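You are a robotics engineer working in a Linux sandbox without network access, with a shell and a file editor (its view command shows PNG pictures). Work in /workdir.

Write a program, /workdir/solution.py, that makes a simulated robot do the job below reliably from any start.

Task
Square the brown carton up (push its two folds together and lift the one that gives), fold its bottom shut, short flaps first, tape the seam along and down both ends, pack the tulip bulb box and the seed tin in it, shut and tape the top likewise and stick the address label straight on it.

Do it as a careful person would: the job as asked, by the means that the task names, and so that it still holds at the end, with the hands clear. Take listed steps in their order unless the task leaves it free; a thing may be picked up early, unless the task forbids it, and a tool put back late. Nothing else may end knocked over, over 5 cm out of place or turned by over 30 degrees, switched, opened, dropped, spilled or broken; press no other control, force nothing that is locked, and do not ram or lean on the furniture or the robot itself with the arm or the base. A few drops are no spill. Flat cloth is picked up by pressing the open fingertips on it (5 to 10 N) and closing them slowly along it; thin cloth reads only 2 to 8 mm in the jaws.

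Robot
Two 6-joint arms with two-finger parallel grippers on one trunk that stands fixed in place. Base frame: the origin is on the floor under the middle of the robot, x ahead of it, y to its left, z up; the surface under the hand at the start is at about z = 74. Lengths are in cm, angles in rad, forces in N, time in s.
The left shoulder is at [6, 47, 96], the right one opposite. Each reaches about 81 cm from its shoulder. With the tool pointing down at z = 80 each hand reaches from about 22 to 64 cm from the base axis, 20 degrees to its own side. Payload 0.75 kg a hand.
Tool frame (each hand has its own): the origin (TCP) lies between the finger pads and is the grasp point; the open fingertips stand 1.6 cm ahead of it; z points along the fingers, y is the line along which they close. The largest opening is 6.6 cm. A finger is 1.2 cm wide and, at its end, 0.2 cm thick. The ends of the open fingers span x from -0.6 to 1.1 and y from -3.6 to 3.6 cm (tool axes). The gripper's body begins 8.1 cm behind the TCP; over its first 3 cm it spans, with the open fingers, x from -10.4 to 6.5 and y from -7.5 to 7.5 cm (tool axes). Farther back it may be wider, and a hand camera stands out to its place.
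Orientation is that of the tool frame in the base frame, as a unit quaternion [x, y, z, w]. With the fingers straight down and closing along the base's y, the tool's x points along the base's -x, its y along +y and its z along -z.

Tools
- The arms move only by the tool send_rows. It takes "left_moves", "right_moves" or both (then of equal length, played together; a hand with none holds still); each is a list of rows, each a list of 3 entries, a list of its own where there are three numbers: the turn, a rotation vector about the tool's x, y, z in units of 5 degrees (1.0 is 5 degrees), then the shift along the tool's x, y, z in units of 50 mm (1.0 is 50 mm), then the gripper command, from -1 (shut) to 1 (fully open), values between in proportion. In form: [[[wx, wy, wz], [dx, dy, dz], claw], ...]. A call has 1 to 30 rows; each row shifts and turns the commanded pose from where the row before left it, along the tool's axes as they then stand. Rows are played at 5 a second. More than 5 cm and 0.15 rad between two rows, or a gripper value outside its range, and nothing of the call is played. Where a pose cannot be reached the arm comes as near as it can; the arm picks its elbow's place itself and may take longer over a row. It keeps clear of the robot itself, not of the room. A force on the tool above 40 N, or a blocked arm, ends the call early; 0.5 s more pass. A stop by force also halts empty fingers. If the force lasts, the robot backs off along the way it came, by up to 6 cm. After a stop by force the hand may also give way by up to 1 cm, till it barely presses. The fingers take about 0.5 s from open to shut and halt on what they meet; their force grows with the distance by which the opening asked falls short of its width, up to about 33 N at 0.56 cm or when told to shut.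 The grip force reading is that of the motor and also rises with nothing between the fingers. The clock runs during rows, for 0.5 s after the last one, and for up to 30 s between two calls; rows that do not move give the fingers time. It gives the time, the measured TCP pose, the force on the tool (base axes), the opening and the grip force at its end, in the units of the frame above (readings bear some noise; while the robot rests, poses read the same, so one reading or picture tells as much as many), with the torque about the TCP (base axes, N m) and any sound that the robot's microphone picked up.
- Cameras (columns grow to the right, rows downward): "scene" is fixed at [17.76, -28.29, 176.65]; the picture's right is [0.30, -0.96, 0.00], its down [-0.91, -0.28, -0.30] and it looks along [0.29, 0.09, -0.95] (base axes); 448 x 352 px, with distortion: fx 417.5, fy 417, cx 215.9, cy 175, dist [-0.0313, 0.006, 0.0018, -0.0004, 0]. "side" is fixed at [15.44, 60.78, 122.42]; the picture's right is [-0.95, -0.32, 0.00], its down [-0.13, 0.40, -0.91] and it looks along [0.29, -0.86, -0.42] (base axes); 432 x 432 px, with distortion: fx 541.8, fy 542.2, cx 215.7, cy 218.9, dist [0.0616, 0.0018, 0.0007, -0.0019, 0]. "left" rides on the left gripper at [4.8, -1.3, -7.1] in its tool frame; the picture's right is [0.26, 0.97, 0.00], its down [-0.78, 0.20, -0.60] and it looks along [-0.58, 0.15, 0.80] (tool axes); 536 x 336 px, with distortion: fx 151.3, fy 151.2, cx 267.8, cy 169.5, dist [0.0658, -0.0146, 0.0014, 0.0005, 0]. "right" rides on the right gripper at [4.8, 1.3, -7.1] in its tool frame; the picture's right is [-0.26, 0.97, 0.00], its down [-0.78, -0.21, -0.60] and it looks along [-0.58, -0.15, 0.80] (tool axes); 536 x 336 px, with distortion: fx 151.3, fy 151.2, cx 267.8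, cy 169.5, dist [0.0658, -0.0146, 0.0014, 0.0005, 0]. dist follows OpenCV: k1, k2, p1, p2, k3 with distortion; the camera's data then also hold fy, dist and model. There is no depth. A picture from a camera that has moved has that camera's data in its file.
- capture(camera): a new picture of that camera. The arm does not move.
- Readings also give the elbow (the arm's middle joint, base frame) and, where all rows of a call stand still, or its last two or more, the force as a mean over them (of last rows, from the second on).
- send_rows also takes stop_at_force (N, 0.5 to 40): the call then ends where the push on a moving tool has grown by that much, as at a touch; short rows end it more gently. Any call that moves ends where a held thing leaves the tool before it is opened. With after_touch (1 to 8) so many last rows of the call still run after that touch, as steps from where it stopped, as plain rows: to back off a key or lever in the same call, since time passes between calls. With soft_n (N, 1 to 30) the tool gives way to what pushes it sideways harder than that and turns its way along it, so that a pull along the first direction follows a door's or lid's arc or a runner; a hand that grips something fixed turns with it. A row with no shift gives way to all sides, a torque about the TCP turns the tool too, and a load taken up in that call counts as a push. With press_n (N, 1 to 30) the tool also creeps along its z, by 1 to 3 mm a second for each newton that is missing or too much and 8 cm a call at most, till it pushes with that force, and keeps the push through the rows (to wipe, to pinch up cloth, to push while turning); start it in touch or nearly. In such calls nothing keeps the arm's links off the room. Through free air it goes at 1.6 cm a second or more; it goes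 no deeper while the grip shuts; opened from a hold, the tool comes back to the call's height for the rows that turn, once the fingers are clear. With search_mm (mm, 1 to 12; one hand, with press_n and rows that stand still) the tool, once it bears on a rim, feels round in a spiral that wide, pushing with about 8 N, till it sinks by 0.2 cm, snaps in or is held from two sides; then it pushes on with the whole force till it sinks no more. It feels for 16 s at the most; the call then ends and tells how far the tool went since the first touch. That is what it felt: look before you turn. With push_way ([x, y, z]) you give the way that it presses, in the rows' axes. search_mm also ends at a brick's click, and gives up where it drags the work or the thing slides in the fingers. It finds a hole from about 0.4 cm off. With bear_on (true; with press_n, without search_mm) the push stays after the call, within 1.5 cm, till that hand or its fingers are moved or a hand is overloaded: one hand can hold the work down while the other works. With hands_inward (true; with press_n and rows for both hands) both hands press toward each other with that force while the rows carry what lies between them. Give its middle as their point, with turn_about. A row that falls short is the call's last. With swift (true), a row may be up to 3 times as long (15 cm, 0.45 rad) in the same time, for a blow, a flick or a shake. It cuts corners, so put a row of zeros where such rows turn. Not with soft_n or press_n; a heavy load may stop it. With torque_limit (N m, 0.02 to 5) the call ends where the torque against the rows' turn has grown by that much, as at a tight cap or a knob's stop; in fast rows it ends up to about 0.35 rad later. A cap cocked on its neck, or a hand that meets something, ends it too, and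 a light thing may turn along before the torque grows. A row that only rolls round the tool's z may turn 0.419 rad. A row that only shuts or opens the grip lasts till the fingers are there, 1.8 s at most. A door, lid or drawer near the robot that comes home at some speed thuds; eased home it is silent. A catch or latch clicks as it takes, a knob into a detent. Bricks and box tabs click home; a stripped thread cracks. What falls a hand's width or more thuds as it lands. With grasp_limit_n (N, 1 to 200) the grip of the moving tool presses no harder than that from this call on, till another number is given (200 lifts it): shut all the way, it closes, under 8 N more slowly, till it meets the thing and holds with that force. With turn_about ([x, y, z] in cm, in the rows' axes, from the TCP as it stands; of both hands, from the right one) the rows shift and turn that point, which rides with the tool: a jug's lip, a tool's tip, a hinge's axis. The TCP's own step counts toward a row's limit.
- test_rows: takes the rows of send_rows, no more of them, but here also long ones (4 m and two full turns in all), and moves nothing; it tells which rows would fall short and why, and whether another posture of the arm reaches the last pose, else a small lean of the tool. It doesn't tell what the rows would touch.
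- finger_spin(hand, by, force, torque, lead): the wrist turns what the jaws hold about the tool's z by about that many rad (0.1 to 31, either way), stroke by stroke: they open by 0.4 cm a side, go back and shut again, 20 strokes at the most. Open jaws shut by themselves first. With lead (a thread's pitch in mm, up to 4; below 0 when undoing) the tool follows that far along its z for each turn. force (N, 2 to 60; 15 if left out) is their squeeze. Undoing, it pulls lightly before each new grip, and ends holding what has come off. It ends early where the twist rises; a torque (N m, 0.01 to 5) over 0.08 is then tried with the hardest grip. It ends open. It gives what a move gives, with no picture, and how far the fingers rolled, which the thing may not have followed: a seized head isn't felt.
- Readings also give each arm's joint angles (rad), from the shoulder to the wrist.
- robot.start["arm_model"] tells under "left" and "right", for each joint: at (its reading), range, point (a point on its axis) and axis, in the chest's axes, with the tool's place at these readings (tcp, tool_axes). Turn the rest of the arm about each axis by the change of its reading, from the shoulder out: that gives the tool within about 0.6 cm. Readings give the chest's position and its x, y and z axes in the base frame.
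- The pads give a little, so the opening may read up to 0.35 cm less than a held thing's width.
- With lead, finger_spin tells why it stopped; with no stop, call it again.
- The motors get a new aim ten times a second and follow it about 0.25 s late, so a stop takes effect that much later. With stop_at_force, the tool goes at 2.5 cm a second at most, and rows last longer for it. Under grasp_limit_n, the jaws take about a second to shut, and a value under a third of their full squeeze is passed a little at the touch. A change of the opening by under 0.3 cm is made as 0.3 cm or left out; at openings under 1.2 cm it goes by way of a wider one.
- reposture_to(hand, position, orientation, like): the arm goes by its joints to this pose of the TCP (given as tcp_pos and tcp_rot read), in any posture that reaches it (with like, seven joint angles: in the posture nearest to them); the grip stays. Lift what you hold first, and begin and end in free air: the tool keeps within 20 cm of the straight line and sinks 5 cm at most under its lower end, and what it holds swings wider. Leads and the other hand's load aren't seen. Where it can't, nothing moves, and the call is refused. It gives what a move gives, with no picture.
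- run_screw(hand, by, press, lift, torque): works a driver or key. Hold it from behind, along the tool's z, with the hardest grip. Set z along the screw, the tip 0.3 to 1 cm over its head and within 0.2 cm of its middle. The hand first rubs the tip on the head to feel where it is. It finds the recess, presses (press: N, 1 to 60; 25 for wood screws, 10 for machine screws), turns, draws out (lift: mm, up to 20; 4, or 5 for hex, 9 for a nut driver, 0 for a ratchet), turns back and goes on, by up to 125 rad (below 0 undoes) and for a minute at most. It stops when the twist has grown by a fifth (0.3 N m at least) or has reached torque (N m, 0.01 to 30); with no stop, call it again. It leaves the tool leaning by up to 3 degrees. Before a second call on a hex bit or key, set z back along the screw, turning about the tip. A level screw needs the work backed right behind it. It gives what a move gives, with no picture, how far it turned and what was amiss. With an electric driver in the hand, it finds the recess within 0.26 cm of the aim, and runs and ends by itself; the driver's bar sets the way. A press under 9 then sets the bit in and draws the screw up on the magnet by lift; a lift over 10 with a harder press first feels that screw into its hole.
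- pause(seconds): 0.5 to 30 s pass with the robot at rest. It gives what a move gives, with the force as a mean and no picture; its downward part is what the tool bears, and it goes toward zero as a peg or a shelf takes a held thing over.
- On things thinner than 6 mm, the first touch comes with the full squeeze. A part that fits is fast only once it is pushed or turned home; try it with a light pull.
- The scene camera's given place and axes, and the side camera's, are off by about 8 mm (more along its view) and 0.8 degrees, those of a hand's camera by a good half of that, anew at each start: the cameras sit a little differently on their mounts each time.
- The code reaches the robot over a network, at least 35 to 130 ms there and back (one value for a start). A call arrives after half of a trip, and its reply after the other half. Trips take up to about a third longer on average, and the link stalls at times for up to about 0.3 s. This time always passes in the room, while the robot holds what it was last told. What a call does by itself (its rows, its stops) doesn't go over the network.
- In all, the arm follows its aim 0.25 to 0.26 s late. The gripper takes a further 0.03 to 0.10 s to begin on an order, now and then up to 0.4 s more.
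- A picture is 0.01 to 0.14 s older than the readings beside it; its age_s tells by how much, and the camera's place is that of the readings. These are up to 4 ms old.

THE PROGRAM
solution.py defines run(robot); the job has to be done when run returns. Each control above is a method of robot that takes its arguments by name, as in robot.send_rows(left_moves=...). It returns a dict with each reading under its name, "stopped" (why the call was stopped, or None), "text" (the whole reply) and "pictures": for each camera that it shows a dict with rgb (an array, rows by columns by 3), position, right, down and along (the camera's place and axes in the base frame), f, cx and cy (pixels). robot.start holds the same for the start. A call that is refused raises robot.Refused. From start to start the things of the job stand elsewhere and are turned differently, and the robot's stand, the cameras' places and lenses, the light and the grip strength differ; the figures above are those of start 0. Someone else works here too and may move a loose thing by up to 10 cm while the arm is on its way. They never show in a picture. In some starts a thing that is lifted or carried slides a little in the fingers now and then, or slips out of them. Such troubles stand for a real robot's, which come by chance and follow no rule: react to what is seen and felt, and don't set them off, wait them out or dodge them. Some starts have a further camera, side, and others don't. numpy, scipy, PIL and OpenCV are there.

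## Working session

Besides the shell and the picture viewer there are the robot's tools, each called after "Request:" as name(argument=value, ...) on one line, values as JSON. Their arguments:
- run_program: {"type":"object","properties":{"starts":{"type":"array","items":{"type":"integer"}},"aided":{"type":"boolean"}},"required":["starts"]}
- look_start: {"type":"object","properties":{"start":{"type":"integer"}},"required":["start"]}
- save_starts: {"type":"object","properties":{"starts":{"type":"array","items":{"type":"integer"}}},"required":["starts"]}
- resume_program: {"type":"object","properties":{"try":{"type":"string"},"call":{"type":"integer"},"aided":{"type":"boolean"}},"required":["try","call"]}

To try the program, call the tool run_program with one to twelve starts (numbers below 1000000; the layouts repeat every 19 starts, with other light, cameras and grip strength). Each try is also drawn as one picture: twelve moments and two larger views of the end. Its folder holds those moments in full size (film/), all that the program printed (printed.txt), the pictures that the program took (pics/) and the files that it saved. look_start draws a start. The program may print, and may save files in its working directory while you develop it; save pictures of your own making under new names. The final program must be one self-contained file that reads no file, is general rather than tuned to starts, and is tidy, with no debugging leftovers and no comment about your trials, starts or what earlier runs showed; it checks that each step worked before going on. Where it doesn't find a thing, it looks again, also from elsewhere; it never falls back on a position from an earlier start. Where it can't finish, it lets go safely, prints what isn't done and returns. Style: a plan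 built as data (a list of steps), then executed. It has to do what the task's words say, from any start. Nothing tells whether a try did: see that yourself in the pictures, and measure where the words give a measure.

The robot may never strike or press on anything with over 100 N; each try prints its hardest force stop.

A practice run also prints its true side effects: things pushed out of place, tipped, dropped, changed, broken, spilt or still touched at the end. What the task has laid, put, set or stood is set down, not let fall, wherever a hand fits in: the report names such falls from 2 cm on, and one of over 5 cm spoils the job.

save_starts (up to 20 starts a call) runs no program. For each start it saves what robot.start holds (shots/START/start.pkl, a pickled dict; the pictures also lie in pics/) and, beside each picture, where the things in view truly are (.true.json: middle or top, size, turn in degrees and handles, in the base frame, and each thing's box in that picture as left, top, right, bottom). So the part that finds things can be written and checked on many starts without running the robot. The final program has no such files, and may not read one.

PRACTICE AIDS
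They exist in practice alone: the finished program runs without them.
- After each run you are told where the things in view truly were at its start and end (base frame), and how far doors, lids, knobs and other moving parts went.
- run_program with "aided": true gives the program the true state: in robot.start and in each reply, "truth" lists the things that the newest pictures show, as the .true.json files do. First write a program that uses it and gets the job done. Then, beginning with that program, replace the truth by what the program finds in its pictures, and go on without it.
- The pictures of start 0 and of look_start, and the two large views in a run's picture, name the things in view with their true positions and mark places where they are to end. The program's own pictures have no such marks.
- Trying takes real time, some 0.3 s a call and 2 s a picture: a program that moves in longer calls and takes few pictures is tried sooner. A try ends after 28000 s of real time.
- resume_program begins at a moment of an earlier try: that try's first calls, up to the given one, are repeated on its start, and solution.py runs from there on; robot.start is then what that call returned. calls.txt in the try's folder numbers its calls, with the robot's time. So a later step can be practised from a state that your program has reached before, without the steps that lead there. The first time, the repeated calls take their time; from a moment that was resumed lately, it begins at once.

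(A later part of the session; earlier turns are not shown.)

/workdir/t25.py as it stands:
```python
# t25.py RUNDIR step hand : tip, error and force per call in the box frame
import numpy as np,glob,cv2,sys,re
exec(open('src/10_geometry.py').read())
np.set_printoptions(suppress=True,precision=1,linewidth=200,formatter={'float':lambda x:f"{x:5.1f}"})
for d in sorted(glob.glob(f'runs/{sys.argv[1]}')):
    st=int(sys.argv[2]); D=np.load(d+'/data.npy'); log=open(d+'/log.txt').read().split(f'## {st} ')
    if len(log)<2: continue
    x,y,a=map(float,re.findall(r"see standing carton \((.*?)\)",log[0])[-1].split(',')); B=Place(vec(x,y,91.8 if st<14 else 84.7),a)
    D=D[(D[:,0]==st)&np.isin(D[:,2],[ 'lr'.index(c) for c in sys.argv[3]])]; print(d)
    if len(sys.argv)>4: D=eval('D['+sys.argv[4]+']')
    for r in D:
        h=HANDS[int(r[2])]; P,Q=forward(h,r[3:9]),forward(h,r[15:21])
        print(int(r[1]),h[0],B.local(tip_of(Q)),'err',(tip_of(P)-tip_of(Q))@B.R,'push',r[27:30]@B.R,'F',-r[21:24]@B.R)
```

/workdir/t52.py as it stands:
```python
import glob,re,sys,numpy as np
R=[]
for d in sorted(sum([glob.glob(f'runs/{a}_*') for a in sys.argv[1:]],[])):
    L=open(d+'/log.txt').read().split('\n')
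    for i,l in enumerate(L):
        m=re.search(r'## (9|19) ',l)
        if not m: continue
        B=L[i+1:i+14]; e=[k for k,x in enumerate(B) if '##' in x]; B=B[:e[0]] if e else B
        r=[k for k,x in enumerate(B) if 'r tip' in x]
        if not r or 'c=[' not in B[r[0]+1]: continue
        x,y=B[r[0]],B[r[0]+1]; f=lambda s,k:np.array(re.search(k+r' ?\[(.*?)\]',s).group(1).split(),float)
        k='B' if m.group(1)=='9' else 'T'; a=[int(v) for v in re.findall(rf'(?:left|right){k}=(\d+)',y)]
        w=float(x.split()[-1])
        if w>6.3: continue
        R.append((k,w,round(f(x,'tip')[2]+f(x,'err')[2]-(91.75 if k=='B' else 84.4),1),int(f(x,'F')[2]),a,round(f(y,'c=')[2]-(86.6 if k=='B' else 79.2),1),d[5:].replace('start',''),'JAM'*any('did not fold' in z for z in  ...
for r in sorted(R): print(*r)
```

```bash
cd /workdir && python3 t52.py 116 | head -70
```

```text
B 3.54 -2.1 7 [85, 78] 0.0 116_72 JAM sink
B 4.25 -2.4 4 [93, 90] 0.0 116_68  
B 4.4 -2.2 4 [93, 88] 0.0 116_32  
B 4.55 -1.9 6 [91, 86] 0.0 116_78  
B 4.56 -2.2 1 [94, 92] 0.0 116_77  
B 4.61 -1.8 4 [93, 87] 0.0 116_74  
B 4.62 -1.8 5 [93, 89] 0.0 116_64  
B 4.64 -2.0 4 [92, 91] 0.0 116_72 JAM sink
B 4.65 -1.8 4 [87, 94] 0.0 116_36 JAM 
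B 4.69 -1.8 4 [92, 90] 0.0 116_75  
B 4.75 -1.9 1 [95, 91] 0.0 116_70  
B 4.79 -1.5 2 [85, 92] 0.0 116_36 JAM 
B 4.84 -1.4 1 [85, 91] 0.0 116_36 JAM 
B 5.15 -2.3 -1 [109, 94] 1.0 116_74 JAM sink
B 5.24 -1.2 2 [91, 89] 0.0 116_36 JAM sink
B 5.33 -1.1 3 [93, 88] 0.0 116_62  
B 5.37 -0.9 0 [86, 94] 0.1 116_72  
T 4.14 -2.5 4 [94, 87] 0.0 116_75  sink
T 4.6 -1.9 6 [93, 87] 0.0 116_68  
T 4.62 -1.8 5 [92, 87] 0.0 116_32 JAM 
T 4.85 -1.7 6 [92, 84] 0.0 116_78  
T 5.06 -1.5 2 [94, 89] 0.0 116_77  
T 5.24 -1.4 0 [92, 92] 0.0 116_32  
```

```bash
cd /workdir && cat src/70_pack.py
```

```text
# ---------------------------------------------------------------- turning over

def at_ends(axis, angle, off=0, steeper=0, lead=-10):
    """Both hands at the end walls, on the axis that the carton has been turned about by angle; the left one is ahead by lead."""
    return {hand: tip(axis.at(side * (LONG + CARD / 2 + off)),
                      turn(axis.way(1), roll) @ aim(axis.yaw + 90 + 90 * side, pitch * cos(roll), 180))
            for hand, side, pitch, roll in (("left", -1, 15 + steeper, angle + lead), ("right", 1, 20 + steeper / 2, angle))}


def turn_over(job):
    """Squeeze the end walls between the open fingertips, level with the centre of mass, and roll both hands."""
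    rig, goal = job.rig, job.places["packing"]
    start, end = job.box.moved(z=-HIGH - 1.3), goal.moved(z=-HIGH + 1.3)
    high = [Place((*place.p[:2], 98), place.yaw) for place in (start, end)]
    turning = [(high[0].toward(high[1], angle / 180), angle, 0, 0) for angle in range(0, 181, 20)]
    stages = [(start.moved(z=14), 0, 4, 0), (start, 0, 2, 0), (start, 0, 0, 0), *turning,
              *[(end.moved(z=z), 180, off, steeper) for z, off, steeper in ((6, 0, 0), (1.5, 0, 0), (0, 0, 0), (0, 2, 10), (18, 5, 10))]]

    def hands(way, least):
        return {hand: [at_ends(axis, way * angle, off, max(steeper, least), 15 * way)[hand] for axis, angle, off, steeper in stages]
                for hand in HANDS}

    def merit(how):
        paths = hands(*how)
        return min(*[rig.arms[hand].posture(paths[hand])[0] for hand in HANDS], 0.1,
                   0.07 * job.clearance(hand_points(paths["left"]), job.box)) - how[1] / 400

    def go(first, last, squeeze=17, lift=0.5, **options):
        axis = stages[first][0]
        rig.move(**{hand: paths[hand][first:last] for hand in HANDS}, **options,
                 push={"left": axis.way(squeeze, 0, lift), "right": axis.way(-squeeze, 0, lift)})

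    paths = hands(*max(product((1, -1), (0, 7, 14)), key=merit))
    rig.left.grip = rig.right.grip = 1
    rig.fly(**paths)
    go(1, 2, 0, 0)
    rig.settle(*HANDS)
    go(2, 3, 0, 0, step=0.6)
    rig.press(rows=4, left=start.way(17), right=start.way(-17))
    go(3, 4, step=2)
    job.trace("box")
    go(4, 7)
    go(7, 10)
    go(10, -4, step=2)
    job.trace("box")
    go(-4, -3, step=0.6)
    job.trace("box")
    go(-3, -2, lift=0, step=0.4, hold=1)
    rig.press(rows=3, left=0 * Z, right=0 * Z)
    go(-2, None, 0, 0, step=2)
    rig.park()
    job.box = goal


def tow_carton(job, goal):
    """Take the carton along by its near flap; till its bottom is taped, a squeeze would fold it up."""
    rig, start = job.rig, job.box
    stages = (0, 10), (0, 2), (0, 2.8), (0.5, 2.8), (1, 2.8), (1, 1.9), (1, 10)
    path = best_way(rig.right, ([start.toward(goal, share).tool(0, -WIDE, z, 90, pitch, roll) for share, z in stages]
                                for pitch, roll in product((88, 75), (-90, 90))))
    rig.right.grip = 0.4
    rig.fly(right=path)
    rig.settle("right")
    rig.move(right=path[1], step=1.5)
    rig.jaws(rows=6, limit=200, right=-1)
    rig.move(right=path[2:-1], step=1, swing=0.05, hold=1)
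    job.trace("box")
    rig.jaws(right=0)
    rig.move(right=path[-1])
    rig.park()
    job.box = goal


def shift_carton(job, goal):
    """Squeeze the end walls and take the carton to a place, just clear of the table."""
    rig, weight = job.rig, 1 + sum(item.weight for item, place in job.items.items() if place.p[2] > TABLE)
    start, end = (place.moved(z=1.3 - HIGH) for place in (job.box, goal))
    steeper = 5 if goal.p[2] == ON_FLAPS else 18

    def hands(*stages):
        return {hand: [at_ends(axis.moved(z=up), 180, off, steeper)[hand] for axis, up, off in stages] for hand in HANDS}

    rig.left.grip = rig.right.grip = 1
    rig.fly(**hands((start, 12, 3), (start, 0, 0), (end, 0, 0), (end, 12, 3)))
    rig.move(**hands((start, 0, 2)))
    rig.settle(*HANDS, within=0.25)
    rig.move(step=0.8, **hands((start, 0, 0)))
    rig.press(rows=3, left=start.way(13), right=start.way(-13))
    for share, up in ((0, 1), (0.5, 1), (1, 1), (1, -0.1)):
        axis = start.toward(end, share)
        rig.move(step=1.2 if up > 0 else 0.4, hold=1, **hands((axis, up, 0)),
                 push={"left": axis.way(13, 0, up * weight / 2), "right": axis.way(-13, 0, up * weight / 2)})
    job.trace("box")
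    rig.press(left=0 * Z, right=0 * Z)
    rig.move(**hands((end, 0, 3), (end, 12, 4)))
    rig.park()
    job.box = goal


# ---------------------------------------------------------------- carrying the tulip box and the tin

def best_way(arm, ways, onward=False, clear=lambda way: 9):
    """Of several paths, the first that keeps well off the joint limits and is clear, or else the best; onward: from where the arm is."""
    rated = []
    for way in ways:
        leeway = arm.leeway(arm.goal, [arm.target, *way]) if onward else arm.posture(way)[0]
        rated.append((min(leeway, 0.12 * (clear(way) - 1)), way))
        if rated[-1][0] > 0.12:
            break
    return max(rated, key=lambda r: r[0])[1]


def over_item(item, place, up=0, tilt=0, lean=0):
    """The TCP pose at the top of an item that tilts toward the shoulder; the fingers also lean along the item."""
    R = turn(np.cross(heading(azimuth(place.p - SHOULDER["left"])), Z), tilt)
    return Pose(place.at(z=up) + (item.height - 0.02 * lean) * R[:, 2], R @ aim(place.yaw, 90 - lean))


def grasps(item, place):
    """The item's place, turned to each way in which the fingers can take it."""
    outward = azimuth(place.p - SHOULDER["left"])
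    if item.oblong:
        return sorted((place, place.moved(yaw=180)), key=lambda turned: abs(wrap(turned.yaw - outward)))
    return [Place(place.p, outward + by) for by in (0, 45, -45, 90, -90, 135, -135)]


def carry(job, item, ways):
    """Take an item by its top along the best of ways(place): over it, at it, ..., just over its goal, at its goal."""
    rig, place = job.rig, job.items[item]
    path = best_way(rig.left, ways(place), clear=lambda way: job.clearance(hand_points(way[:2] + way[-1:] * (not job.box)), item))
    job.trace("az", job.clearance(hand_points(path[:2]), item))
    rig.left.grip = 1
    rig.fly(left=path)
    rig.move(left=shifted(path[1], 4 * Z))
    rig.settle("left")
    job.confirm_item(item)
    rig.move(left=path[1], step=1)
    rig.jaws(rows=6, limit=15, left=-1)
    job.trace("item", item)
    if abs(rig.left.width - item.width) > 0.8:
        raise Trouble(f"the fingers missed the {item.name}")
    rig.move(left=path[2:-3], step=2.5, push={"left": item.weight * Z})
    rig.settle("left", within=0.25)
    rig.move(left=path[-3], step=1.5)
    for by in ((0, 0), (0.7, 0), (0.3, 0.8), (0.3, -0.8), (-0.7, 0)):  # a little aside where it comes to bear too high
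        above, down = (shifted(pose, job.places["packing"].way(*by)) for pose in path[-2:])
        rig.move(left=above, step=1.5)
        rig.settle("left", within=0.25)
        rig.move(left=down, step=0.7, hold=1)
        job.trace("item", item)
        if rig.left.pose.p[2] < down.p[2] + 1:
            break
    rig.left.push, rig.left.trim = 0 * Z, np.zeros(6)
    rig.jaws(left=grip_for(item.width + 0.9))
    rig.move(left=path[:-5:-1][1:], step=2)
    rig.park()


def move_item(job, item, goal):
    """Stand an item elsewhere on the table."""
    def ways(place):
        for lean, start, turned in product((0, 12, 22, 32, 42), grasps(item, place), (0, 180)):
            if lean == 0 or abs(wrap(start.yaw - azimuth(place.p - SHOULDER["left"]))) < 90:
                end = Place(goal.p, start.yaw + wrap(goal.yaw - start.yaw, 180) * item.oblong + turned)
                yield [over_item(item, at, up, lean=lean) for at, up in (
                    (start, 8), (start, -0.2), (start, 9.5), (start.toward(end, 0.5), 10),
                    (end, 9.5), (end, 6), (end, 1.5), (end, -0.2))]

    carry(job, item, ways)
    job.items[item] = goal


def pack(job, item):
    """Stand an item in the carton, with the hand turned so that its rail passes between the flaps."""
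    box, floor = job.box, -2 * HIGH + 1.5 * CARD
    spot, turned, tilt, lean = item.stowage

    def ways(place):
        for start, yaw in product(grasps(item, place), (turned, -turned)):
            t = 8.6 * sin(lean) * sin(yaw)
            inside = [over_item(item, box.moved(s, t, floor, yaw), *stage, lean) for s, *stage in (
                (-3.5, 19.5, 12 + lean / 2), (min(spot - 0.7, -2), 9, 7), (spot, 3.2, tilt), (spot, 0, tilt))]
            yield [over_item(item, start, *stage, lean) for stage in ((8, 0), (-0.2, 0), (8, 2), (19.5, 12))] + inside

    carry(job, item, ways)
    job.items[item] = box.moved(spot, 0, floor, turned)
```

```bash
cd /workdir && cat src/60_close.py; python3 t52.py 112 113 114 115 | head -90
```

```text
# ---------------------------------------------------------------- folding an end shut

def beside_flap(angle, radius, off):
    """How far inward and up from its crease a point lies that is off the outside of a bent flap."""
    return radius * sin(angle) - off * cos(angle), radius * cos(angle) + off * sin(angle)


def at_short_flap(box, side, angle, az, pitch, off=0.4, up=0):
    inward, z = beside_flap(angle, np.interp(angle, (30, 75, 135, 160), (6.3, 4.0, 3.5, 3.3)), off)
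    return box.tool(side * (LONG - inward), 0, z - 0.4 + up, 90 + 90 * side + az, pitch, 90 * side)


def at_far_flap(box, angle, off=0.5, back=0):
    inward, z = beside_flap(angle, np.interp(angle, (30, 90), (6.2, 5.5)), off)
    flat = np.interp(angle, (30, 85), (0, 1))  # at first, the finger's shank keeps off the flap's corner
    pose = box.tool(-5.2 - back, WIDE - inward, z, 14 * flat - 41, 26, -13 * flat)
    return shifted(pose, 3.4 * pose.R[:, 1])


def across_seam(box):
    return box.tool(6.6, -1, 0.4, -35, 28)


def round_gun(box):
    return box.tool(5.5, 9.5, 0.4, -18, 28)


def beside_seam(box):
    return box.tool(1, 5.7, 0.4, -42, 28)


def crease_short_flaps(job):
    """Fold both short flaps in at once, so that the pushes cancel; the spread fingertips keep the walls square."""
    rig, box = job.rig, job.box

    def hand(side, angle, off=0.5, up=0):
        inward, z = beside_flap(angle, np.interp(angle, (60, 96), (6.2, 4.6)), off)
        return box.tool(side * (LONG - inward), 0, z - 0.4 + up, 90 + 90 * side, 60)

    def go(*stages, push=0, **options):
        rig.move(left=[hand(-1, *stage) for stage in stages], right=[hand(1, *stage) for stage in stages],
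                 push={"left": box.way(push), "right": box.way(-push)}, **options)

    rig.left.grip = rig.right.grip = 1
    rig.fly(**{name: [hand(side, 0, 3, 8), hand(side, 0, 2), hand(side, 96)] for name, side in zip(HANDS, (-1, 1))})
    go((0, 2))
    rig.settle(*HANDS)
    go((0, 0.8), step=1.3)
    go((16,), push=3, step=1)
    go((32,), (48,), push=2.5, step=1)
    job.trace("box")
    go((64,), (80,), (96,), step=1, hold=5)
    job.trace("box")
    go((60, 1), (40, 2.5, 2), (0, 4, 10), step=2)


def pin_short_flaps(job):
    """Overbend the right short flap, hold the left one, and wedge the right fingers between their tips."""
    rig, box = job.rig, job.box

    def left(angle, off=0.4, up=0):
        return at_short_flap(box, -1, angle, -25, np.interp(angle, (45, 100), (20, 25)), off, up)

    def right(angle, off=0.4, up=0):
        return at_short_flap(box, 1, angle, 0, np.interp(angle, (110, 150), (60, 78)), off, up)

    def wedge(z, roll=-90, s=0):
        return box.tool(s, -2.7, z, 180, 90, roll)

    def level():
        """The wedge with the flaps level: the narrower the jaws, the farther up the tapered fingers the flaps are."""
        return wedge(max(rig.right.width - 6.4, -2.35))

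    def spread(z):
        """Open the jaws between the flaps' tips till they stall; tell whether they did."""
        rig.jaws(right=grip_for(3.6))
        rig.move(right=wedge(z), step=1)
        rig.settle("right")
        for width in np.arange(3.92, 6.6, 0.32):
            before = rig.right.width
            rig.jaws(rows=1, right=grip_for(width))
            if rig.right.width - before < 0.17:
                break
        return rig.right.width < 5.9

    over = [wedge(9, 90, 5), wedge(9, 0, 5), wedge(9, -90, 5), wedge(5), wedge(2)]
    rig.left.grip = rig.right.grip = -1
    rig.fly(left=[left(45, 1, 8), left(100), at_far_flap(box, 0, 2.5, 12), at_far_flap(box, 90), across_seam(box), beside_seam(box)],
            right=[right(45, 1, 10), right(150), *over, wedge(-2)])
    rig.move(left=left(40, 1, 1), right=right(40, 1, 1))
    rig.settle(*HANDS, within=0.25)
    angles = range(60, 151, 15)
    rig.move(step=1, hold=15, push={"left": -7 * Z},
             left=[left(min(angle, 100)) for angle in angles], right=[right(angle) for angle in angles])
    rig.move(left=left(82), push={"left": -3 * Z})
    rig.move(right=[right(120), right(90, 1.5), right(70, 2, 1), *over], swing=0.14)
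    rig.settle("right")
    expect(spread(0) or spread(-0.9), "the fingers did not catch the short flaps")
    width = rig.right.width
    rig.jaws(rows=1, right=grip_for(width - 0.35))
    rig.jaws(rows=1, right=grip_for(width + 0.08))
    rig.move(right=level(), step=0.5, hold=1, push={"right": -3 * Z})
    for _ in range(3):
        above = rig.right.pose.p[2] - level().p[2]
        if above > 0.15:
            rig.move(right=shifted(rig.right.target, -min(above, 0.5) * Z), hold=1)
    rig.move(right=level())
    rig.move(left=[left(80, 1.2), shifted(left(80, 1.7), box.way(-8))], push={"left": 0 * Z})


def fold_far_flap(job):
    """One left finger folds the far long flap; the other then hooks the far wall."""
    rig, box = job.rig, job.box

    def lag():
        return box.R.T @ (rig.left.pose.p - rig.left.target.p)

    rig.move(left=[at_far_flap(box, 0, off, back) for off, back in ((2.5, 12), (2.5, 3), (2, 0))], grip={"left": 1})
    rig.settle("left")
    rig.move(left=at_far_flap(box, 0))
    job.flaps = STRAINED
    for angle in (20, 45, 70, 90):
        rig.move(left=at_far_flap(box, angle), step=0.7, push={"left": -9 * box.way(0, cos(angle), sin(angle))})
        if lag()[1] > 0.9:  # a short flap that stands too high is in the way
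            sink = np.clip(box.local(tip_of(rig.right.pose))[2] + 2.7, 0, 0.45)
            job.trace("az", angle, lag(), sink)
            rig.move(right=shifted(rig.right.target, -sink * Z), hold=4)
        if norm(lag()) > (2.8 if angle < 70 else 2) or lag()[2] < -1:
            rig.move(left=rig.left.pose, step=1, push={"left": 0 * Z})
            rig.move(left=shifted(rig.left.target, box.way(-4, 0, 8)), step=1.5)
            raise Trouble("the far flap did not fold")
    job.flaps = AJAR
    rig.press(left=-13 * Z)
    rig.jaws(rows=2, right=-0.5)
    rig.move(right=[shifted(rig.right.target, box.way(*by)) for by in ((0, 0, 2), (0, -0.5, 5), (8, 0, 14))],
             step=1.5, push={"right": 0 * Z})


def catch_far_flap(job):
    """Press the folded far flap down again."""
    rig, way = job.rig, [at_far_flap(job.box, angle) for angle in (20, 45, 70, 90)]
    rig.left.grip = 1
    rig.fly(left=[shifted(way[0], 6 * Z), *way, across_seam(job.box), beside_seam(job.box)])
    rig.move(left=way, step=1, push={"left": -5 * Z})
    rig.press(left=-13 * Z)


def fold_near_flap(job, force):
    rig, box = job.rig, job.box

    def right(angle, off=0.4):
        inward, z = beside_flap(angle, np.interp(angle, (10, 90), (6.5, 4.5)), off)
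        return box.tool(0, inward + 3.3 - WIDE, z, 180, 55)

    rig.right.grip = 1
    rig.fly(right=[shifted(right(0, 2), box.way(2, 0, 10)), right(0, 2), right(90)])
    rig.move(right=right(0, 2))
    rig.settle("right")
    rig.move(right=right(0))
    hook = rig.left.target
    for angle in (20, 45, 70, 90):
        rig.move(left=hook, right=right(angle), step=0.7,
                 push={"left": box.way(0, -1.2 * force * cos(angle), -13), "right": force * box.way(0, cos(angle), -sin(angle))})
    rig.press(right=-14 * Z)


def shift_hold(rig, hand, way, force, grip=1):
    """Lift a hand off the carton, take it over the poses of way, and press it down at the last."""
    rig.press(rows=1, **{hand: 0 * Z})
    rig.move(grip={hand: grip}, **{hand: [shifted(pose, 2.3 * Z) for pose in (rig.arms[hand].target, *way)]})
    rig.settle(hand, within=0.25)
    rig.move(step=1, **{hand: way[-1]})
    rig.press(rows=3, **{hand: -force * Z})


def hand_over_flaps(job):
    """Hand over hand, till the left fingers hold both flaps near the right end."""
    rig, box = job.rig, job.box
    shift_hold(rig, "left", [box.tool(-6, 0, 0.4, -25, 26)], 15)
    shift_hold(rig, "right", [box.tool(9.7, 0.6, 0.4, 180, 50)], 14)
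    shift_hold(rig, "left", [across_seam(box)], 20)
    rig.move(right=[shifted(rig.right.target, box.way(*by)) for by in ((0, 0, 2), (8, 0, 14))], push={"right": 0 * Z})
B 4.46 -2.1 4 [92, 90] 0.0 115_50  
B 4.56 -2.4 3 [96, 92] 0.0 115_60  
B 4.62 -2.3 2 [94, 94] 0.0 115_32  
B 4.62 -2.2 2 [96, 91] 0.0 115_65  
B 4.74 -2.1 4 [94, 90] 0.0 115_62  
B 4.9 -2.0 4 [95, 89] 0.0 115_59  
B 4.9 -2.0 4 [97, 92] 0.0 115_58 JAM sink
B 4.96 -1.7 2 [94, 92] 0.0 115_64  
B 5.0 -1.8 0 [95, 91] 0.0 115_63  
B 5.23 -1.3 2 [91, 93] 0.0 115_52  
B 5.35 -1.2 0 [92, 91] 0.0 115_36  
B 5.4 -1.6 0 [95, 94] 0.0 115_61  
B 5.5 -1.1 4 [94, 93] 0.0 115_58  
B 5.52 -1.7 -2 [98, 110] 1.7 115_36 JAM sink
B 5.56 -1.8 -1 [103, 110] 1.8 115_61 JAM sink
T 4.56 -2.2 5 [95, 89] 0.0 115_62  
T 4.6 -2.2 6 [92, 91] 0.0 115_59  
T 4.64 -2.2 4 [97, 88] 0.0 115_50  
T 4.7 -2.1 4 [94, 91] 0.0 115_61  
T 4.76 -1.9 3 [96, 88] 0.0 115_52  
T 4.83 -1.7 4 [91, 92] 0.0 115_58  
T 5.03 -1.7 2 [97, 88] 0.0 115_65  
T 5.08 -1.8 2 [97, 89] 0.0 115_63  
T 5.27 -2.0 0 [100, 94] 0.0 115_60  
```

```bash
cd /workdir && for s in 32 62 75 77; do echo "=== $s"; W=200 ./lg.sh 116_start$s 14 14 | head -14; done; diff /tmp/src_115/70_pack.py src/70_pack.py >/dev/null; grep -n "def leeway" -A28 src/20_rig.py; grep -n "def posture" -A16 src/20_rig.py
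```

```text
=== 32
## 14 turn the carton over
 see standing carton (30.8,-14.1,-69) [ 1.3 90. 90. 90. 90. 0. 0.1] m=0.81 #392 | wall [-0.2 -7.9 -5.2] 1.0
 l tip [26.9 -4. 98. ] err [ 0.35 -0.2 0.66] [-1.2 -0.4 -0. ] F [-0. -0. -4.] w 6.6
 r tip [ 34.7 -24.3 98. ] err [-1.89 2.27 0.57] [0.9 0.1 3.8] F [ 0. 0. -3.] w 6.58
 backB=90 frontB=90 leftB=90 leftW=89 rightB=90 c=[ 30.6 -13.3 86.6] yaw=-67 ez=0.00 a=[ 0. 0. -1.]
 [ 407 ['stopped in row 18 (right hand): the force on the tool passed its limit at 49 N (the readings are from after the stop)
Trouble with 'turn the carton over': stopped in row 18 (right hand): the force on the tool passed its limit at 49 N (the readings are from after the stop)
## 14 turn the carton over
 see standing carton (31.1,-12.1,-67) [ 1.5 90. 90. 90. 90. 0. -0.1] m=0.80 #416 | wall [-0.2 -7.9 -5.2] 0.4
 l tip [28.3 -4.1 87.8] err [ 0.5 0.15 -0.13] [-0. -0.4 0.8] F [-5. 17. 3.] w 6.6
 r tip [ 33.5 -25.2 87.8] err [ 0.05 -0.07 -0.14] [-0.4 -0.5 0. ] F [ 4. -15. 1.] w 6.58
 backB=90 frontB=90 leftB=90 leftW=89 rightB=90 c=[ 32.4 -14.3 86.6] yaw=-75 ez=0.00 a=[ 0. 0. -1.]
 see standing carton (32.6,-14.1,-74) [ 1.4 90. 90. 90. 90. 0. -0.1] m=0.76 #437 | wall [-0. -7.9 -5.2] 0.8
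 l tip [28.3 -4.1 87.8] err [ 0.52 -0.08 0.34] [-0.6 -0.4 0.1] F [-3. 15. 1.] w 6.6
=== 62
## 14 turn the carton over
 see standing carton (37.3,-11.7,-61) [ 1.4 90. 90. 90. 90. 0.1 0.2] m=0.83 #355 | wall [ 0.1 -7.7 -5.2] -0.6
 [ 366 ['stopped in row 6 (right hand): the force on the tool passed its limit at 40 N (the readings are from after the stop)
Trouble with 'turn the carton over': stopped in row 6 (right hand): the force on the tool passed its limit at 40 N (the readings are from after the stop)
## 14 turn the carton over
 see standing carton (37.5,-11.6,-57) [ 1.4 90. 90. 90. 90. 0.1 0.1] m=0.84 #375 | wall [ 0.1 -7.7 -5.2] -0.3
 l tip [32.1 -2.1 87.8] err [ 0.1 -0.03 -0.06] [-0.1 -0.2 0.1] F [-8. 14. 2.] w 6.59
 r tip [ 42.3 -21.3 87.8] err [ 0.15 -0.14 -0.04] [ 0.3 -0.3 -0.3] F [ 7. -11. 2.] w 6.57
 backB=90 frontB=90 leftB=90 leftW=89 rightB=90 c=[ 37.2 -11.9 86.6] yaw=-61 ez=0.00 a=[ 0. 0. -1.]
 see standing carton (37.2,-11.7,-61) [ 1.4 90. 90. 90. 90. 0.1 0.1] m=0.83 #396 | wall [ 0.1 -7.7 -5.2] -0.1
 l tip [32. -2.2 98. ] err [ 0.25 -0.28 0.63] [-1.1 -0.9 -0.1] F [-1. -1. -4.] w 6.59
 r tip [ 42.4 -21.2 98. ] err [-2.62 3.66 0.29] [1.3 0.5 5.5] F [ 1. 1. -4.] w 6.57
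 backB=90 frontB=90 leftB=90 leftW=89 rightB=90 c=[ 37.5 -11.7 86.6] yaw=-58 ez=0.00 a=[ 0. 0. -1.]
 [ 411 ['stopped in row 18 (right hand): the force on the tool passed its limit at 46 N (the readings are from after the stop)
=== 75
## 14 turn the carton over
 see standing carton (36.6,-11.4,-59) [ 1.3 90. 90. 90. 90. 0.1 0.1] m=0.82 #353 | wall [-0.4 -8.2 -5.2] -0.4
 l tip [31.1 -2. 98. ] err [1.07 0.06 0.85] [-1.1 -0.7 1.1] F [ 1. -1. -4.] w 6.59
 r tip [ 42.2 -20.7 98. ] err [-2.73 3.66 0.55] [1.3 0.3 5.2] F [-0. 1. -2.] w 6.57
 backB=90 frontB=90 leftB=90 leftW=88 rightB=90 c=[ 36.3 -11.6 86.6] yaw=-56 ez=0.00 a=[ 0. 0. -1.]
 [ 368 ['stopped in row 18 (right hand): the force on the tool passed its limit at 46 N (the readings are from after the stop)
Trouble with 'turn the carton over': stopped in row 18 (right hand): the force on the tool passed its limit at 46 N (the readings are from after the stop)
## 14 turn the carton over
 see standing carton (36.8,-9.8,-54) [ 1.6 90. 90. 90. 90. 0.1 -0.1] m=0.85 #377 | wall [-0.5 -8.1 -5.2] 0.1
 l tip [32.1 -2.1 87.8] err [-0.02 -0.12 -0.1 ] [ 0.2 0.1 -0.1] F [-8. 16. 3.] w 6.59
 r tip [ 42.3 -21.3 87.8] err [ 0.3 -0.19 0.2 ] [ 0.2 -0.5 -0.4] F [ 6. -12. 1.] w 6.57
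 backB=90 frontB=90 leftB=90 leftW=88 rightB=90 c=[ 38.3 -11. 86.6] yaw=-60 ez=0.00 a=[ 0. 0. -1.]
 see standing carton (38.8,-11.0,-61) [ 1.6 90. 90. 90. 90. 0.1 -0.1] m=0.84 #398 | wall [-0.4 -8.1 -5.2] -0.8
 l tip [32.1 -2.1 87.8] err [-0.2 -0.34 0.48] [-0.9 -0.4 -0.3] F [-5. 11. 2.] w 6.59
=== 77
## 14 turn the carton over
 see standing carton (38.7,-11.9,-58) [ 1.1 90. 90. 90. 90. 0.2 0. ] m=0.83 #342 | wall [-0.2 -7.6 -5.2] -1.0
 l tip [33. -2.7 98. ] err [-0.48 -0.08 -0.34] [ 0.1 -0. -0.3] F [-10. 16. -4.] w 6.55
 r tip [ 44.5 -21.1 98. ] err [ 0.16 -0.06 -0.1 ] [ 0. -0.2 -0. ] F [ 11. -14. -4.] w 6.58
 backB=90 frontB=90 leftB=90 leftW=88 rightB=90 c=[ 38.4 -11.6 98.9] yaw=-55 ez=-0.01 a=[ 0. 0.01 -1. ]
 l tip [32.9 6.9 86.6] err [-0.39 -0.02 -0.17] [ 0.6 -0.1 -0.4] F [-8. 15. 4.] w 6.58
 r tip [ 41.7 -13. 86.5] err [-0.12 0.14 -0.02] [-0. -0. 0.2] F [ 6. -14. 1.] w 6.58
 backB=90 frontB=90 leftB=90 leftW=88 rightB=90 c=[36.7 -2.5 84.6] yaw=-67 ez=-0.03 a=[ 0.01 -0.03 1. ]
 l tip [32.9 6.9 82. ] err [-0.42 -0.19 -0.03] [ 0.3 -0.3 -0.5] F [-9. 18. 4.] w 6.58
 r tip [ 41.7 -13. 82. ] err [ 0.27 0.04 -0.03] [-0.2 -0.4 0.1] F [ 3. -18. 2.] w 6.58
 backB=90 frontB=90 leftB=90 leftW=88 rightB=90 c=[36.8 -2.7 80.3] yaw=-67 ez=-0.04 a=[ 0.01 -0.04 1. ]
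 see standing carton (37.0,-2.8,-68) [-1.1 0.2 0.9 1.4 -1.1 0. 0. ] m=0.95 #368 | wall [-0.3 7.4 -5.2] -0.9
== 15 call 368 t 578
61:    def leeway(self, q, path):
62-        """The least room to the joint limits along a path begun in posture q."""
63-        least = room(q)
64-        for a, b in zip(path, path[1:]):
65-            count = int(max(vec(*gap(a, b)) / (3, 0.1))) + 1
66-            for i in range(1, count + 1):
67-                before, q = q, self.solve(between(a, b, i / count), q)
68-                if q is None:
69-                    return -9.0
70-                least = min(least, room(q), 0.6 - np.abs(q - before).max())
71-        return least
72-
73-    def posture(self, path):
74-        """The leeway and joint angles of the best posture to begin a path in."""
75-        options = [q - self.offset for q in postures(self.hand, shifted(path[0], -self.base))]
76-        rated = [(self.leeway(q, path), q) for q in options]
77-        return max(rated, key=lambda r: min(r[0], 0.15) - 0.01 * np.abs(r[1] - self.goal).sum(), default=(-9.0, None))
78-
79-    def capped(self, push):
80-        """As much of a push as the soft arm can exert without counting as blocked."""
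81-        lever, lag = jacobian(self.hand, self.goal)[:3], (self.target.p - self.pose.p) @ unit(push)
82-        return push * np.clip((4.6 - lag) / norm(lever @ (lever.T @ push / 100 / STIFFNESS)), 0, 1)
83-
84-    def order(self, goal):
85-        """The pose to command so that the joints get to goal, given friction and the push."""
86-        self.drag = np.clip(self.drag + (goal - self.goal) / FRICTION.clip(rad(0.2)), -1, 1)
87-        self.goal = goal
88-        p, R = forward(self.hand, goal)
89-        wrench = sum(np.r_[force, skew(R @ at) @ force] for force, at in ((self.push, self.lever), (self.weight * Z, self.centre)))
73:    def posture(self, path):
74-        """The leeway and joint angles of the best posture to begin a path in."""
75-        options = [q - self.offset for q in postures(self.hand, shifted(path[0], -self.base))]
76-        rated = [(self.leeway(q, path), q) for q in options]
77-        return max(rated, key=lambda r: min(r[0], 0.15) - 0.01 * np.abs(r[1] - self.goal).sum(), default=(-9.0, None))
78-
79-    def capped(self, push):
80-        """As much of a push as the soft arm can exert without counting as blocked."""
81-        lever, lag = jacobian(self.hand, self.goal)[:3], (self.target.p - self.pose.p) @ unit(push)
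82-        return push * np.clip((4.6 - lag) / norm(lever @ (lever.T @ push / 100 / STIFFNESS)), 0, 1)
83-
84-    def order(self, goal):
85-        """The pose to command so that the joints get to goal, given friction and the push."""
86-        self.drag = np.clip(self.drag + (goal - self.goal) / FRICTION.clip(rad(0.2)), -1, 1)
87-        self.goal = goal
88-        p, R = forward(self.hand, goal)
89-        wrench = sum(np.r_[force, skew(R @ at) @ force] for force, at in ((self.push, self.lever), (self.weight * Z, self.centre)))
```

```bash
cd /workdir && ls runs | tail -13; sed -n '353,369p' runs/116_start75/calls.txt | cut -c1-220; python3 t25.py runs/116_start75 14 lr ':14' | cut -c1-200
```

```text
116_start32
116_start36
116_start59
116_start62
116_start64
116_start68
116_start70
116_start72
116_start74
116_start75
116_start77
116_start78
mock
353 552.4 s capture
354 554.7 s send_rows
355 557.6 s reposture_to
356 561.5 s send_rows
357 562.5 s send_rows
358 564.2 s send_rows
359 565.3 s send_rows
360 566.3 s send_rows
361 567.3 s send_rows
362 568.9 s send_rows
363 570.4 s send_rows
364 572.4 s send_rows
365 572.5 s capture
366 575.6 s send_rows
367 578.6 s send_rows
368 583.0 s send_rows
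369 584.2 s send_rows
```

```bash
cd /workdir && cat src/20_rig.py
```

```text
# ---------------------------------------------------------------- moving the arms

PARK = {"left": vec(-0.35, -0.85, 2.25, 0, 1.55, -0.35), "right": vec(-0.8, -0.75, 2.15, 0, 1.55, -0.8)}


def grip_for(width):
    return width / 3.3 - 1


class Arm:
    """One arm: what calibration found out about it, and what it was last told."""

    def __init__(self, hand, reading):
        self.hand = hand
        self.offset = np.zeros(6)  # true joint angles less their readings
        self.base = np.zeros(3)  # shift of the whole arm
        self.mount = np.zeros(6)  # shift and turn of its camera, in the camera's axes
        self.grip = 1.0
        self.push = np.zeros(3)  # force that the tool is to exert
        self.adrift = True  # in a posture that straight moves may not get out of
        self.bear()
        self.restart(reading)

    def bear(self, weight=0, centre=0 * Z, lever=0 * Z):
        """Note what the hand holds: its weight, and where that and the push act in the tool's frame."""
        self.weight, self.centre, self.lever = weight, centre, lever

    def restart(self, reading):
        """Take up from where the arm has come to rest."""
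        self.read(reading)
        self.goal, self.sent = self.q.copy(), forward(self.hand, self.q)
        self.drag, self.trim = np.zeros(6), np.zeros(6)
        self.unsure = True  # of the pose that the robot counts its rows from

    def read(self, reading):
        self.q = np.delete(reading[self.hand + "_joint angles"], 2) * JOINT_SIGN[self.hand]
        self.force, self.moment = vec(*reading[self.hand + "_ft_force"]), 100 * vec(*reading[self.hand + "_moment"])
        self.width, self.squeeze = reading[self.hand + "_gripper_width"], reading[self.hand + "_finger_force"]

    def true(self, q):
        return shifted(forward(self.hand, q + self.offset), self.base)

    @property
    def pose(self):
        return self.true(self.q)

    @property
    def target(self):
        return self.true(self.goal)

    @property
    def parked(self):
        return np.abs(self.goal - PARK[self.hand]).max() < 0.05

    def solve(self, pose, near):
        q = inverse(self.hand, shifted(pose, -self.base), near + self.offset)
        return None if q is None else q - self.offset

    def leeway(self, q, path):
        """The least room to the joint limits along a path begun in posture q."""
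        least = room(q)
        for a, b in zip(path, path[1:]):
            count = int(max(vec(*gap(a, b)) / (3, 0.1))) + 1
            for i in range(1, count + 1):
                before, q = q, self.solve(between(a, b, i / count), q)
                if q is None:
                    return -9.0
                least = min(least, room(q), 0.6 - np.abs(q - before).max())
        return least

    def posture(self, path):
        """The leeway and joint angles of the best posture to begin a path in."""
        options = [q - self.offset for q in postures(self.hand, shifted(path[0], -self.base))]
        rated = [(self.leeway(q, path), q) for q in options]
        return max(rated, key=lambda r: min(r[0], 0.15) - 0.01 * np.abs(r[1] - self.goal).sum(), default=(-9.0, None))

    def capped(self, push):
        """As much of a push as the soft arm can exert without counting as blocked."""
        lever, lag = jacobian(self.hand, self.goal)[:3], (self.target.p - self.pose.p) @ unit(push)
        return push * np.clip((4.6 - lag) / norm(lever @ (lever.T @ push / 100 / STIFFNESS)), 0, 1)

    def order(self, goal):
        """The pose to command so that the joints get to goal, given friction and the push."""
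        self.drag = np.clip(self.drag + (goal - self.goal) / FRICTION.clip(rad(0.2)), -1, 1)
        self.goal = goal
        p, R = forward(self.hand, goal)
        wrench = sum(np.r_[force, skew(R @ at) @ force] for force, at in ((self.push, self.lever), (self.weight * Z, self.centre)))
        levers = jacobian(self.hand, goal)
        q = goal - SAG + FRICTION * self.drag + self.trim + levers.T @ wrench / 100 / STIFFNESS
        if q[1] > JOINT_HIGH[1]:  # the elbow lowers the hand where the shoulder cannot
            q[2] += (q[1] - JOINT_HIGH[1]) * levers[2, 1] / levers[2, 2]
        return forward(self.hand, np.clip(q, JOINT_LOW + 0.005, JOINT_HIGH - 0.005))

    def row(self, pose, grip):
        before = self.sent
        self.sent = pose = between(before, pose, 1 / max(1, *vec(*gap(before, pose)) / (4.95, 0.149)))
        spin, shift = rotvec(before.R.T @ pose.R), before.R.T @ (pose.p - before.p)
        return [(spin / rad(5)).tolist(), (shift / 5).tolist(), float(np.clip(grip, -1, 1))]


class Rig:
    """Moves both arms through true poses."""

    def __init__(self, robot):
        self.robot = robot
        self.arms = {hand: Arm(hand, robot.start) for hand in HANDS}
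        self.left, self.right = self.arms.values()
        self.heard, self.moves = "", 0

    def note(self, reading, hands):
        """Take in a reply. A stop makes the measured pose the commanded one, also for a resting hand."""
        self.moves += 1
        self.heard += " ".join(re.findall(r"heard: (.*)", reading["text"])) + " "
        resting = {hand: forward(hand, arm.q) for hand, arm in self.arms.items() if hand not in hands}
        for arm in self.arms.values():
            arm.read(reading)
        if reading["stopped"]:
            for hand in hands:
                self.arms[hand].restart(reading)
            for hand, pose in resting.items():
                self.arms[hand].sent, self.arms[hand].unsure = pose, True
                self.stay(hand)
            raise Stopped(reading["stopped"])

    def send(self, orders, **options):
        """Command equally long lists of (pose, grip); take up again after a row that fell a little short."""
        done, count, misses = 0, min(map(len, orders.values())), 0
        while done < count:
            batch = {hand: orders[hand][done:done + 30] for hand in orders}
            moves = {hand + "_moves": [self.arms[hand].row(*order) for order in batch[hand]] for hand in batch}
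            reading = self.robot.send_rows(**moves, **options)
            self.note(reading, batch)
            short = re.findall(r"(left|right) hand out of reach.*?row (\d+)", reading["text"])
            played = min([int(row) for _, row in short] + [30, count - done])
            for hand in batch if short else ():
                self.arms[hand].sent = batch[hand][played - 1][0]
            for hand, _ in short:
                self.arms[hand].sent, self.arms[hand].adrift = forward(hand, self.arms[hand].q), True
            done, misses = done + played, misses + bool(short)
            if misses > 4 or any(gap(self.arms[hand].sent, batch[hand][played - 1][0])[0] > 4 for hand, _ in short):
                for arm in map(self.arms.get, batch):
                    arm.goal = arm.q.copy()
                raise Stopped(f"the {short[0][0]} hand fell short")

    def play(self, tracks, hold=0, push=None, grip=None, **options):
        """Play equally long lists of joint angles, changing over to the given pushes and grips on the way."""
        arms = [self.arms[hand] for hand in tracks]
        orders, count = {arm.hand: [(arm.sent, arm.grip)] for arm in arms}, len(tracks[arms[0].hand])
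        for i in range(count):
            for arm in arms:
                arm.push = arm.push + ((push or {}).get(arm.hand, arm.push) - arm.push) / (count - i)
                arm.grip = arm.grip + ((grip or {}).get(arm.hand, arm.grip) - arm.grip) / (count - i)
            stride = max(np.abs(tracks[arm.hand][i] - arm.goal).max() for arm in arms)
            legs = [(orders[arm.hand][-1][0], arm.order(tracks[arm.hand][i])) for arm in arms]
            parts = int(max(stride / 0.25, *[max(vec(*gap(*leg)) / (4.9, 0.147)) for leg in legs])) + 1
            for arm, leg in zip(arms, legs):
                orders[arm.hand] += [(between(*leg, (k + 1) / parts), arm.grip) for k in range(parts)]
        self.send({hand: rows[1:] + rows[-1:] * hold for hand, rows in orders.items()}, **options)

    def move(self, step=3.0, swing=0.11, left=None, right=None, **options):
        """Go straight through a pose or list of poses, by step cm and swing rad a row at most."""
        paths = {hand: [self.arms[hand].target] + ([path] if isinstance(path, Pose) else list(path))
                 for hand, path in zip(HANDS, (left, right)) if path is not None}
        tracks = {hand: [self.arms[hand].goal] for hand in paths}
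        for i in range(min(map(len, paths.values())) - 1):
            count = int(max(max(vec(*gap(*path[i:i + 2])) / (step, swing)) for path in paths.values()) + 0.999)
            for hand, path in paths.items():
                for k in range(max(count, 1)):
                    q = self.arms[hand].solve(between(*path[i:i + 2], (k + 1) / max(count, 1)), tracks[hand][-1])
                    if room(q) < -0.16:
                        raise Trouble(f"the {hand} hand cannot reach {path[i + 1].p.round()}")
                    tracks[hand].append(q)
        self.play({hand: track[1:] for hand, track in tracks.items()}, **options)

    def swing(self, **goals):
        """Go by the joints to these angles."""
        tracks = {}
        for hand, q in goals.items():
            arm = self.arms[hand]
            arm.trim = np.zeros(6)
            if arm.adrift or q[4] * arm.goal[4] < 0:
                self.reposture(arm, q)
            else:
                tracks[hand] = (arm.goal, q)
        if tracks:
            count = 1
            for hand, (a, b) in tracks.items():
                way = [forward(hand, q) for q in np.linspace(a, b, 9)]
                need = [8 * max(vec(*gap(*leg)) / (4.4, 0.135)) for leg in zip(way, way[1:])]
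                count = max(count, int(max(*need, np.abs(b - a).max() / 0.2)) + 1)
            self.play({hand: np.linspace(a, b, count + 1)[1:] for hand, (a, b) in tracks.items()})

    def reposture(self, arm, q):
        """Have the robot find a way to these joint angles; where it finds none, go halfway with the wrist as it is."""
        for _ in range(4):
            goal, pose = arm.goal, arm.order(q)
            try:
                reading = self.robot.reposture_to(
                    hand=arm.hand, position=pose.p.tolist(), orientation=Rotation.from_matrix(pose.R).as_quat().tolist(),
                    like=np.insert(q * JOINT_SIGN[arm.hand], 2, 0).tolist())
            except self.robot.Refused:
                arm.goal = goal
                self.play({arm.hand: np.linspace(goal, raised(arm.hand, np.r_[(goal + q)[:3] / 2, goal[3:]], 110), 6)[1:]})
            else:
                arm.sent, arm.adrift, arm.unsure = pose, False, False
                return self.note(reading, [arm.hand])
        raise Trouble(f"the {arm.hand} arm cannot change its posture")

    def fly(self, **paths):
        """Go by the joints to the first pose of each path, in a posture that can follow the rest."""
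        goals = {}
        for hand, path in paths.items():
            path = [path] if isinstance(path, Pose) else list(path)
            leeway, goals[hand] = self.arms[hand].posture(path)
            if leeway < -0.16:
                raise Trouble(f"the {hand} hand cannot work at {path[0].p.round()}")
        self.vault(**goals)

    def vault(self, **goals):
        """Go to these joint angles by way of a safe height."""
        for stage in ({hand: raised(hand, self.arms[hand].goal) for hand in goals},
                      {hand: raised(hand, q) for hand, q in goals.items()}, goals):
            self.swing(**{hand: q for hand, q in stage.items() if np.abs(q - self.arms[hand].goal).max() > 0.03})

    def park(self, *hands):
        self.vault(**{hand: PARK[hand] for hand in hands or HANDS})
        for hand in hands or HANDS:
            if self.arms[hand].unsure:
                self.reposture(self.arms[hand], PARK[hand])

    def touch(self, hand, goal, force=5):
        """Feel the way toward goal; tell whether the tool met something."""
        try:
            self.move(step=0.25, stop_at_force=force, **{hand: goal})
        except Stopped:
            return True
        return False

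    def stay(self, *hands, rows=1, **options):
        self.play({hand: [self.arms[hand].goal] * rows for hand in hands}, **options)

    def press(self, rows=2, **pushes):
        self.stay(*pushes, rows=rows, push=pushes)

    def jaws(self, rows=3, limit=None, **grips):
        for hand, grip in grips.items():
            self.arms[hand].grip = grip
        self.stay(*grips, rows=rows, **({} if limit is None else {"grasp_limit_n": limit}))

    def settle(self, *hands, within=0.15, tries=3):
        """In free air, take out what friction has left of the last move."""
        for _ in range(tries):
            off = [hand for hand in hands if gap(self.arms[hand].pose, self.arms[hand].target)[0] > within]
            if not off:
                return
            for arm in map(self.arms.get, off):
                error = arm.goal - arm.q
                way = np.where(np.abs(error) > rad(0.08), np.sign(error), 0)
                arm.drag = np.where(way != 0, way, arm.drag)
                arm.trim = np.clip(arm.trim + 0.8 * error * np.abs(way), -rad(1.5), rad(1.5))
            self.stay(*off, rows=2)
```

```bash
cd /workdir && cat t25.py; cat t42.py; ls runs/116_start75/pics | tail -50 | head -30 | tr '\n' ' '
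```

```text
# t25.py RUNDIR step hand : tip, error and force per call in the box frame
import numpy as np,glob,cv2,sys,re
exec(open('src/10_geometry.py').read())
np.set_printoptions(suppress=True,precision=1,linewidth=200,formatter={'float':lambda x:f"{x:5.1f}"})
for d in sorted(glob.glob(f'runs/{sys.argv[1]}')):
    st=int(sys.argv[2]); D=np.load(d+'/data.npy'); log=open(d+'/log.txt').read().split(f'## {st} ')
    if len(log)<2: continue
    x,y,a=map(float,re.findall(r"see standing carton \((.*?)\)",log[0])[-1].split(',')); B=Place(vec(x,y,91.8 if st<14 else 84.7),a)
    D=D[(D[:,0]==st)&np.isin(D[:,2],[ 'lr'.index(c) for c in sys.argv[3]])]; print(d)
    if len(sys.argv)>4: D=eval('D['+sys.argv[4]+']')
    for r in D:
        h=HANDS[int(r[2])]; P,Q=forward(h,r[3:9]),forward(h,r[15:21])
        print(int(r[1]),h[0],B.local(tip_of(Q)),'err',(tip_of(P)-tip_of(Q))@B.R,'push',r[27:30]@B.R,'F',-r[21:24]@B.R)
# t42.py RUN call... : crops of the scene pictures at these calls
from t33 import *
import sys,os
run=sys.argv[1]; ims=[]
c=vec(*eval(os.environ.get('C','(38,-12,88)')))
for n in sys.argv[2:]:
    ims.append(crop(scene_at(run,int(n)),c,half=float(os.environ.get('H',22))))
sheet_of(ims,min(4,len(ims)))
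731_right.json 731_right.png 733_right.json 733_right.png 735_right.json 735_right.png 737_right.json 737_right.png 739_right.json 739_right.png 741_right.json 741_right.png 743_right.json 743_right.png 745_right.json 745_right.png 747_right.json 747_right.png 749_right.json 749_right.png 751_right.json 751_right.png 754_right.json 754_right.png 756_right.json 756_right.png 765_right.json 765_right.png 767_right.json 767_right.png 
```

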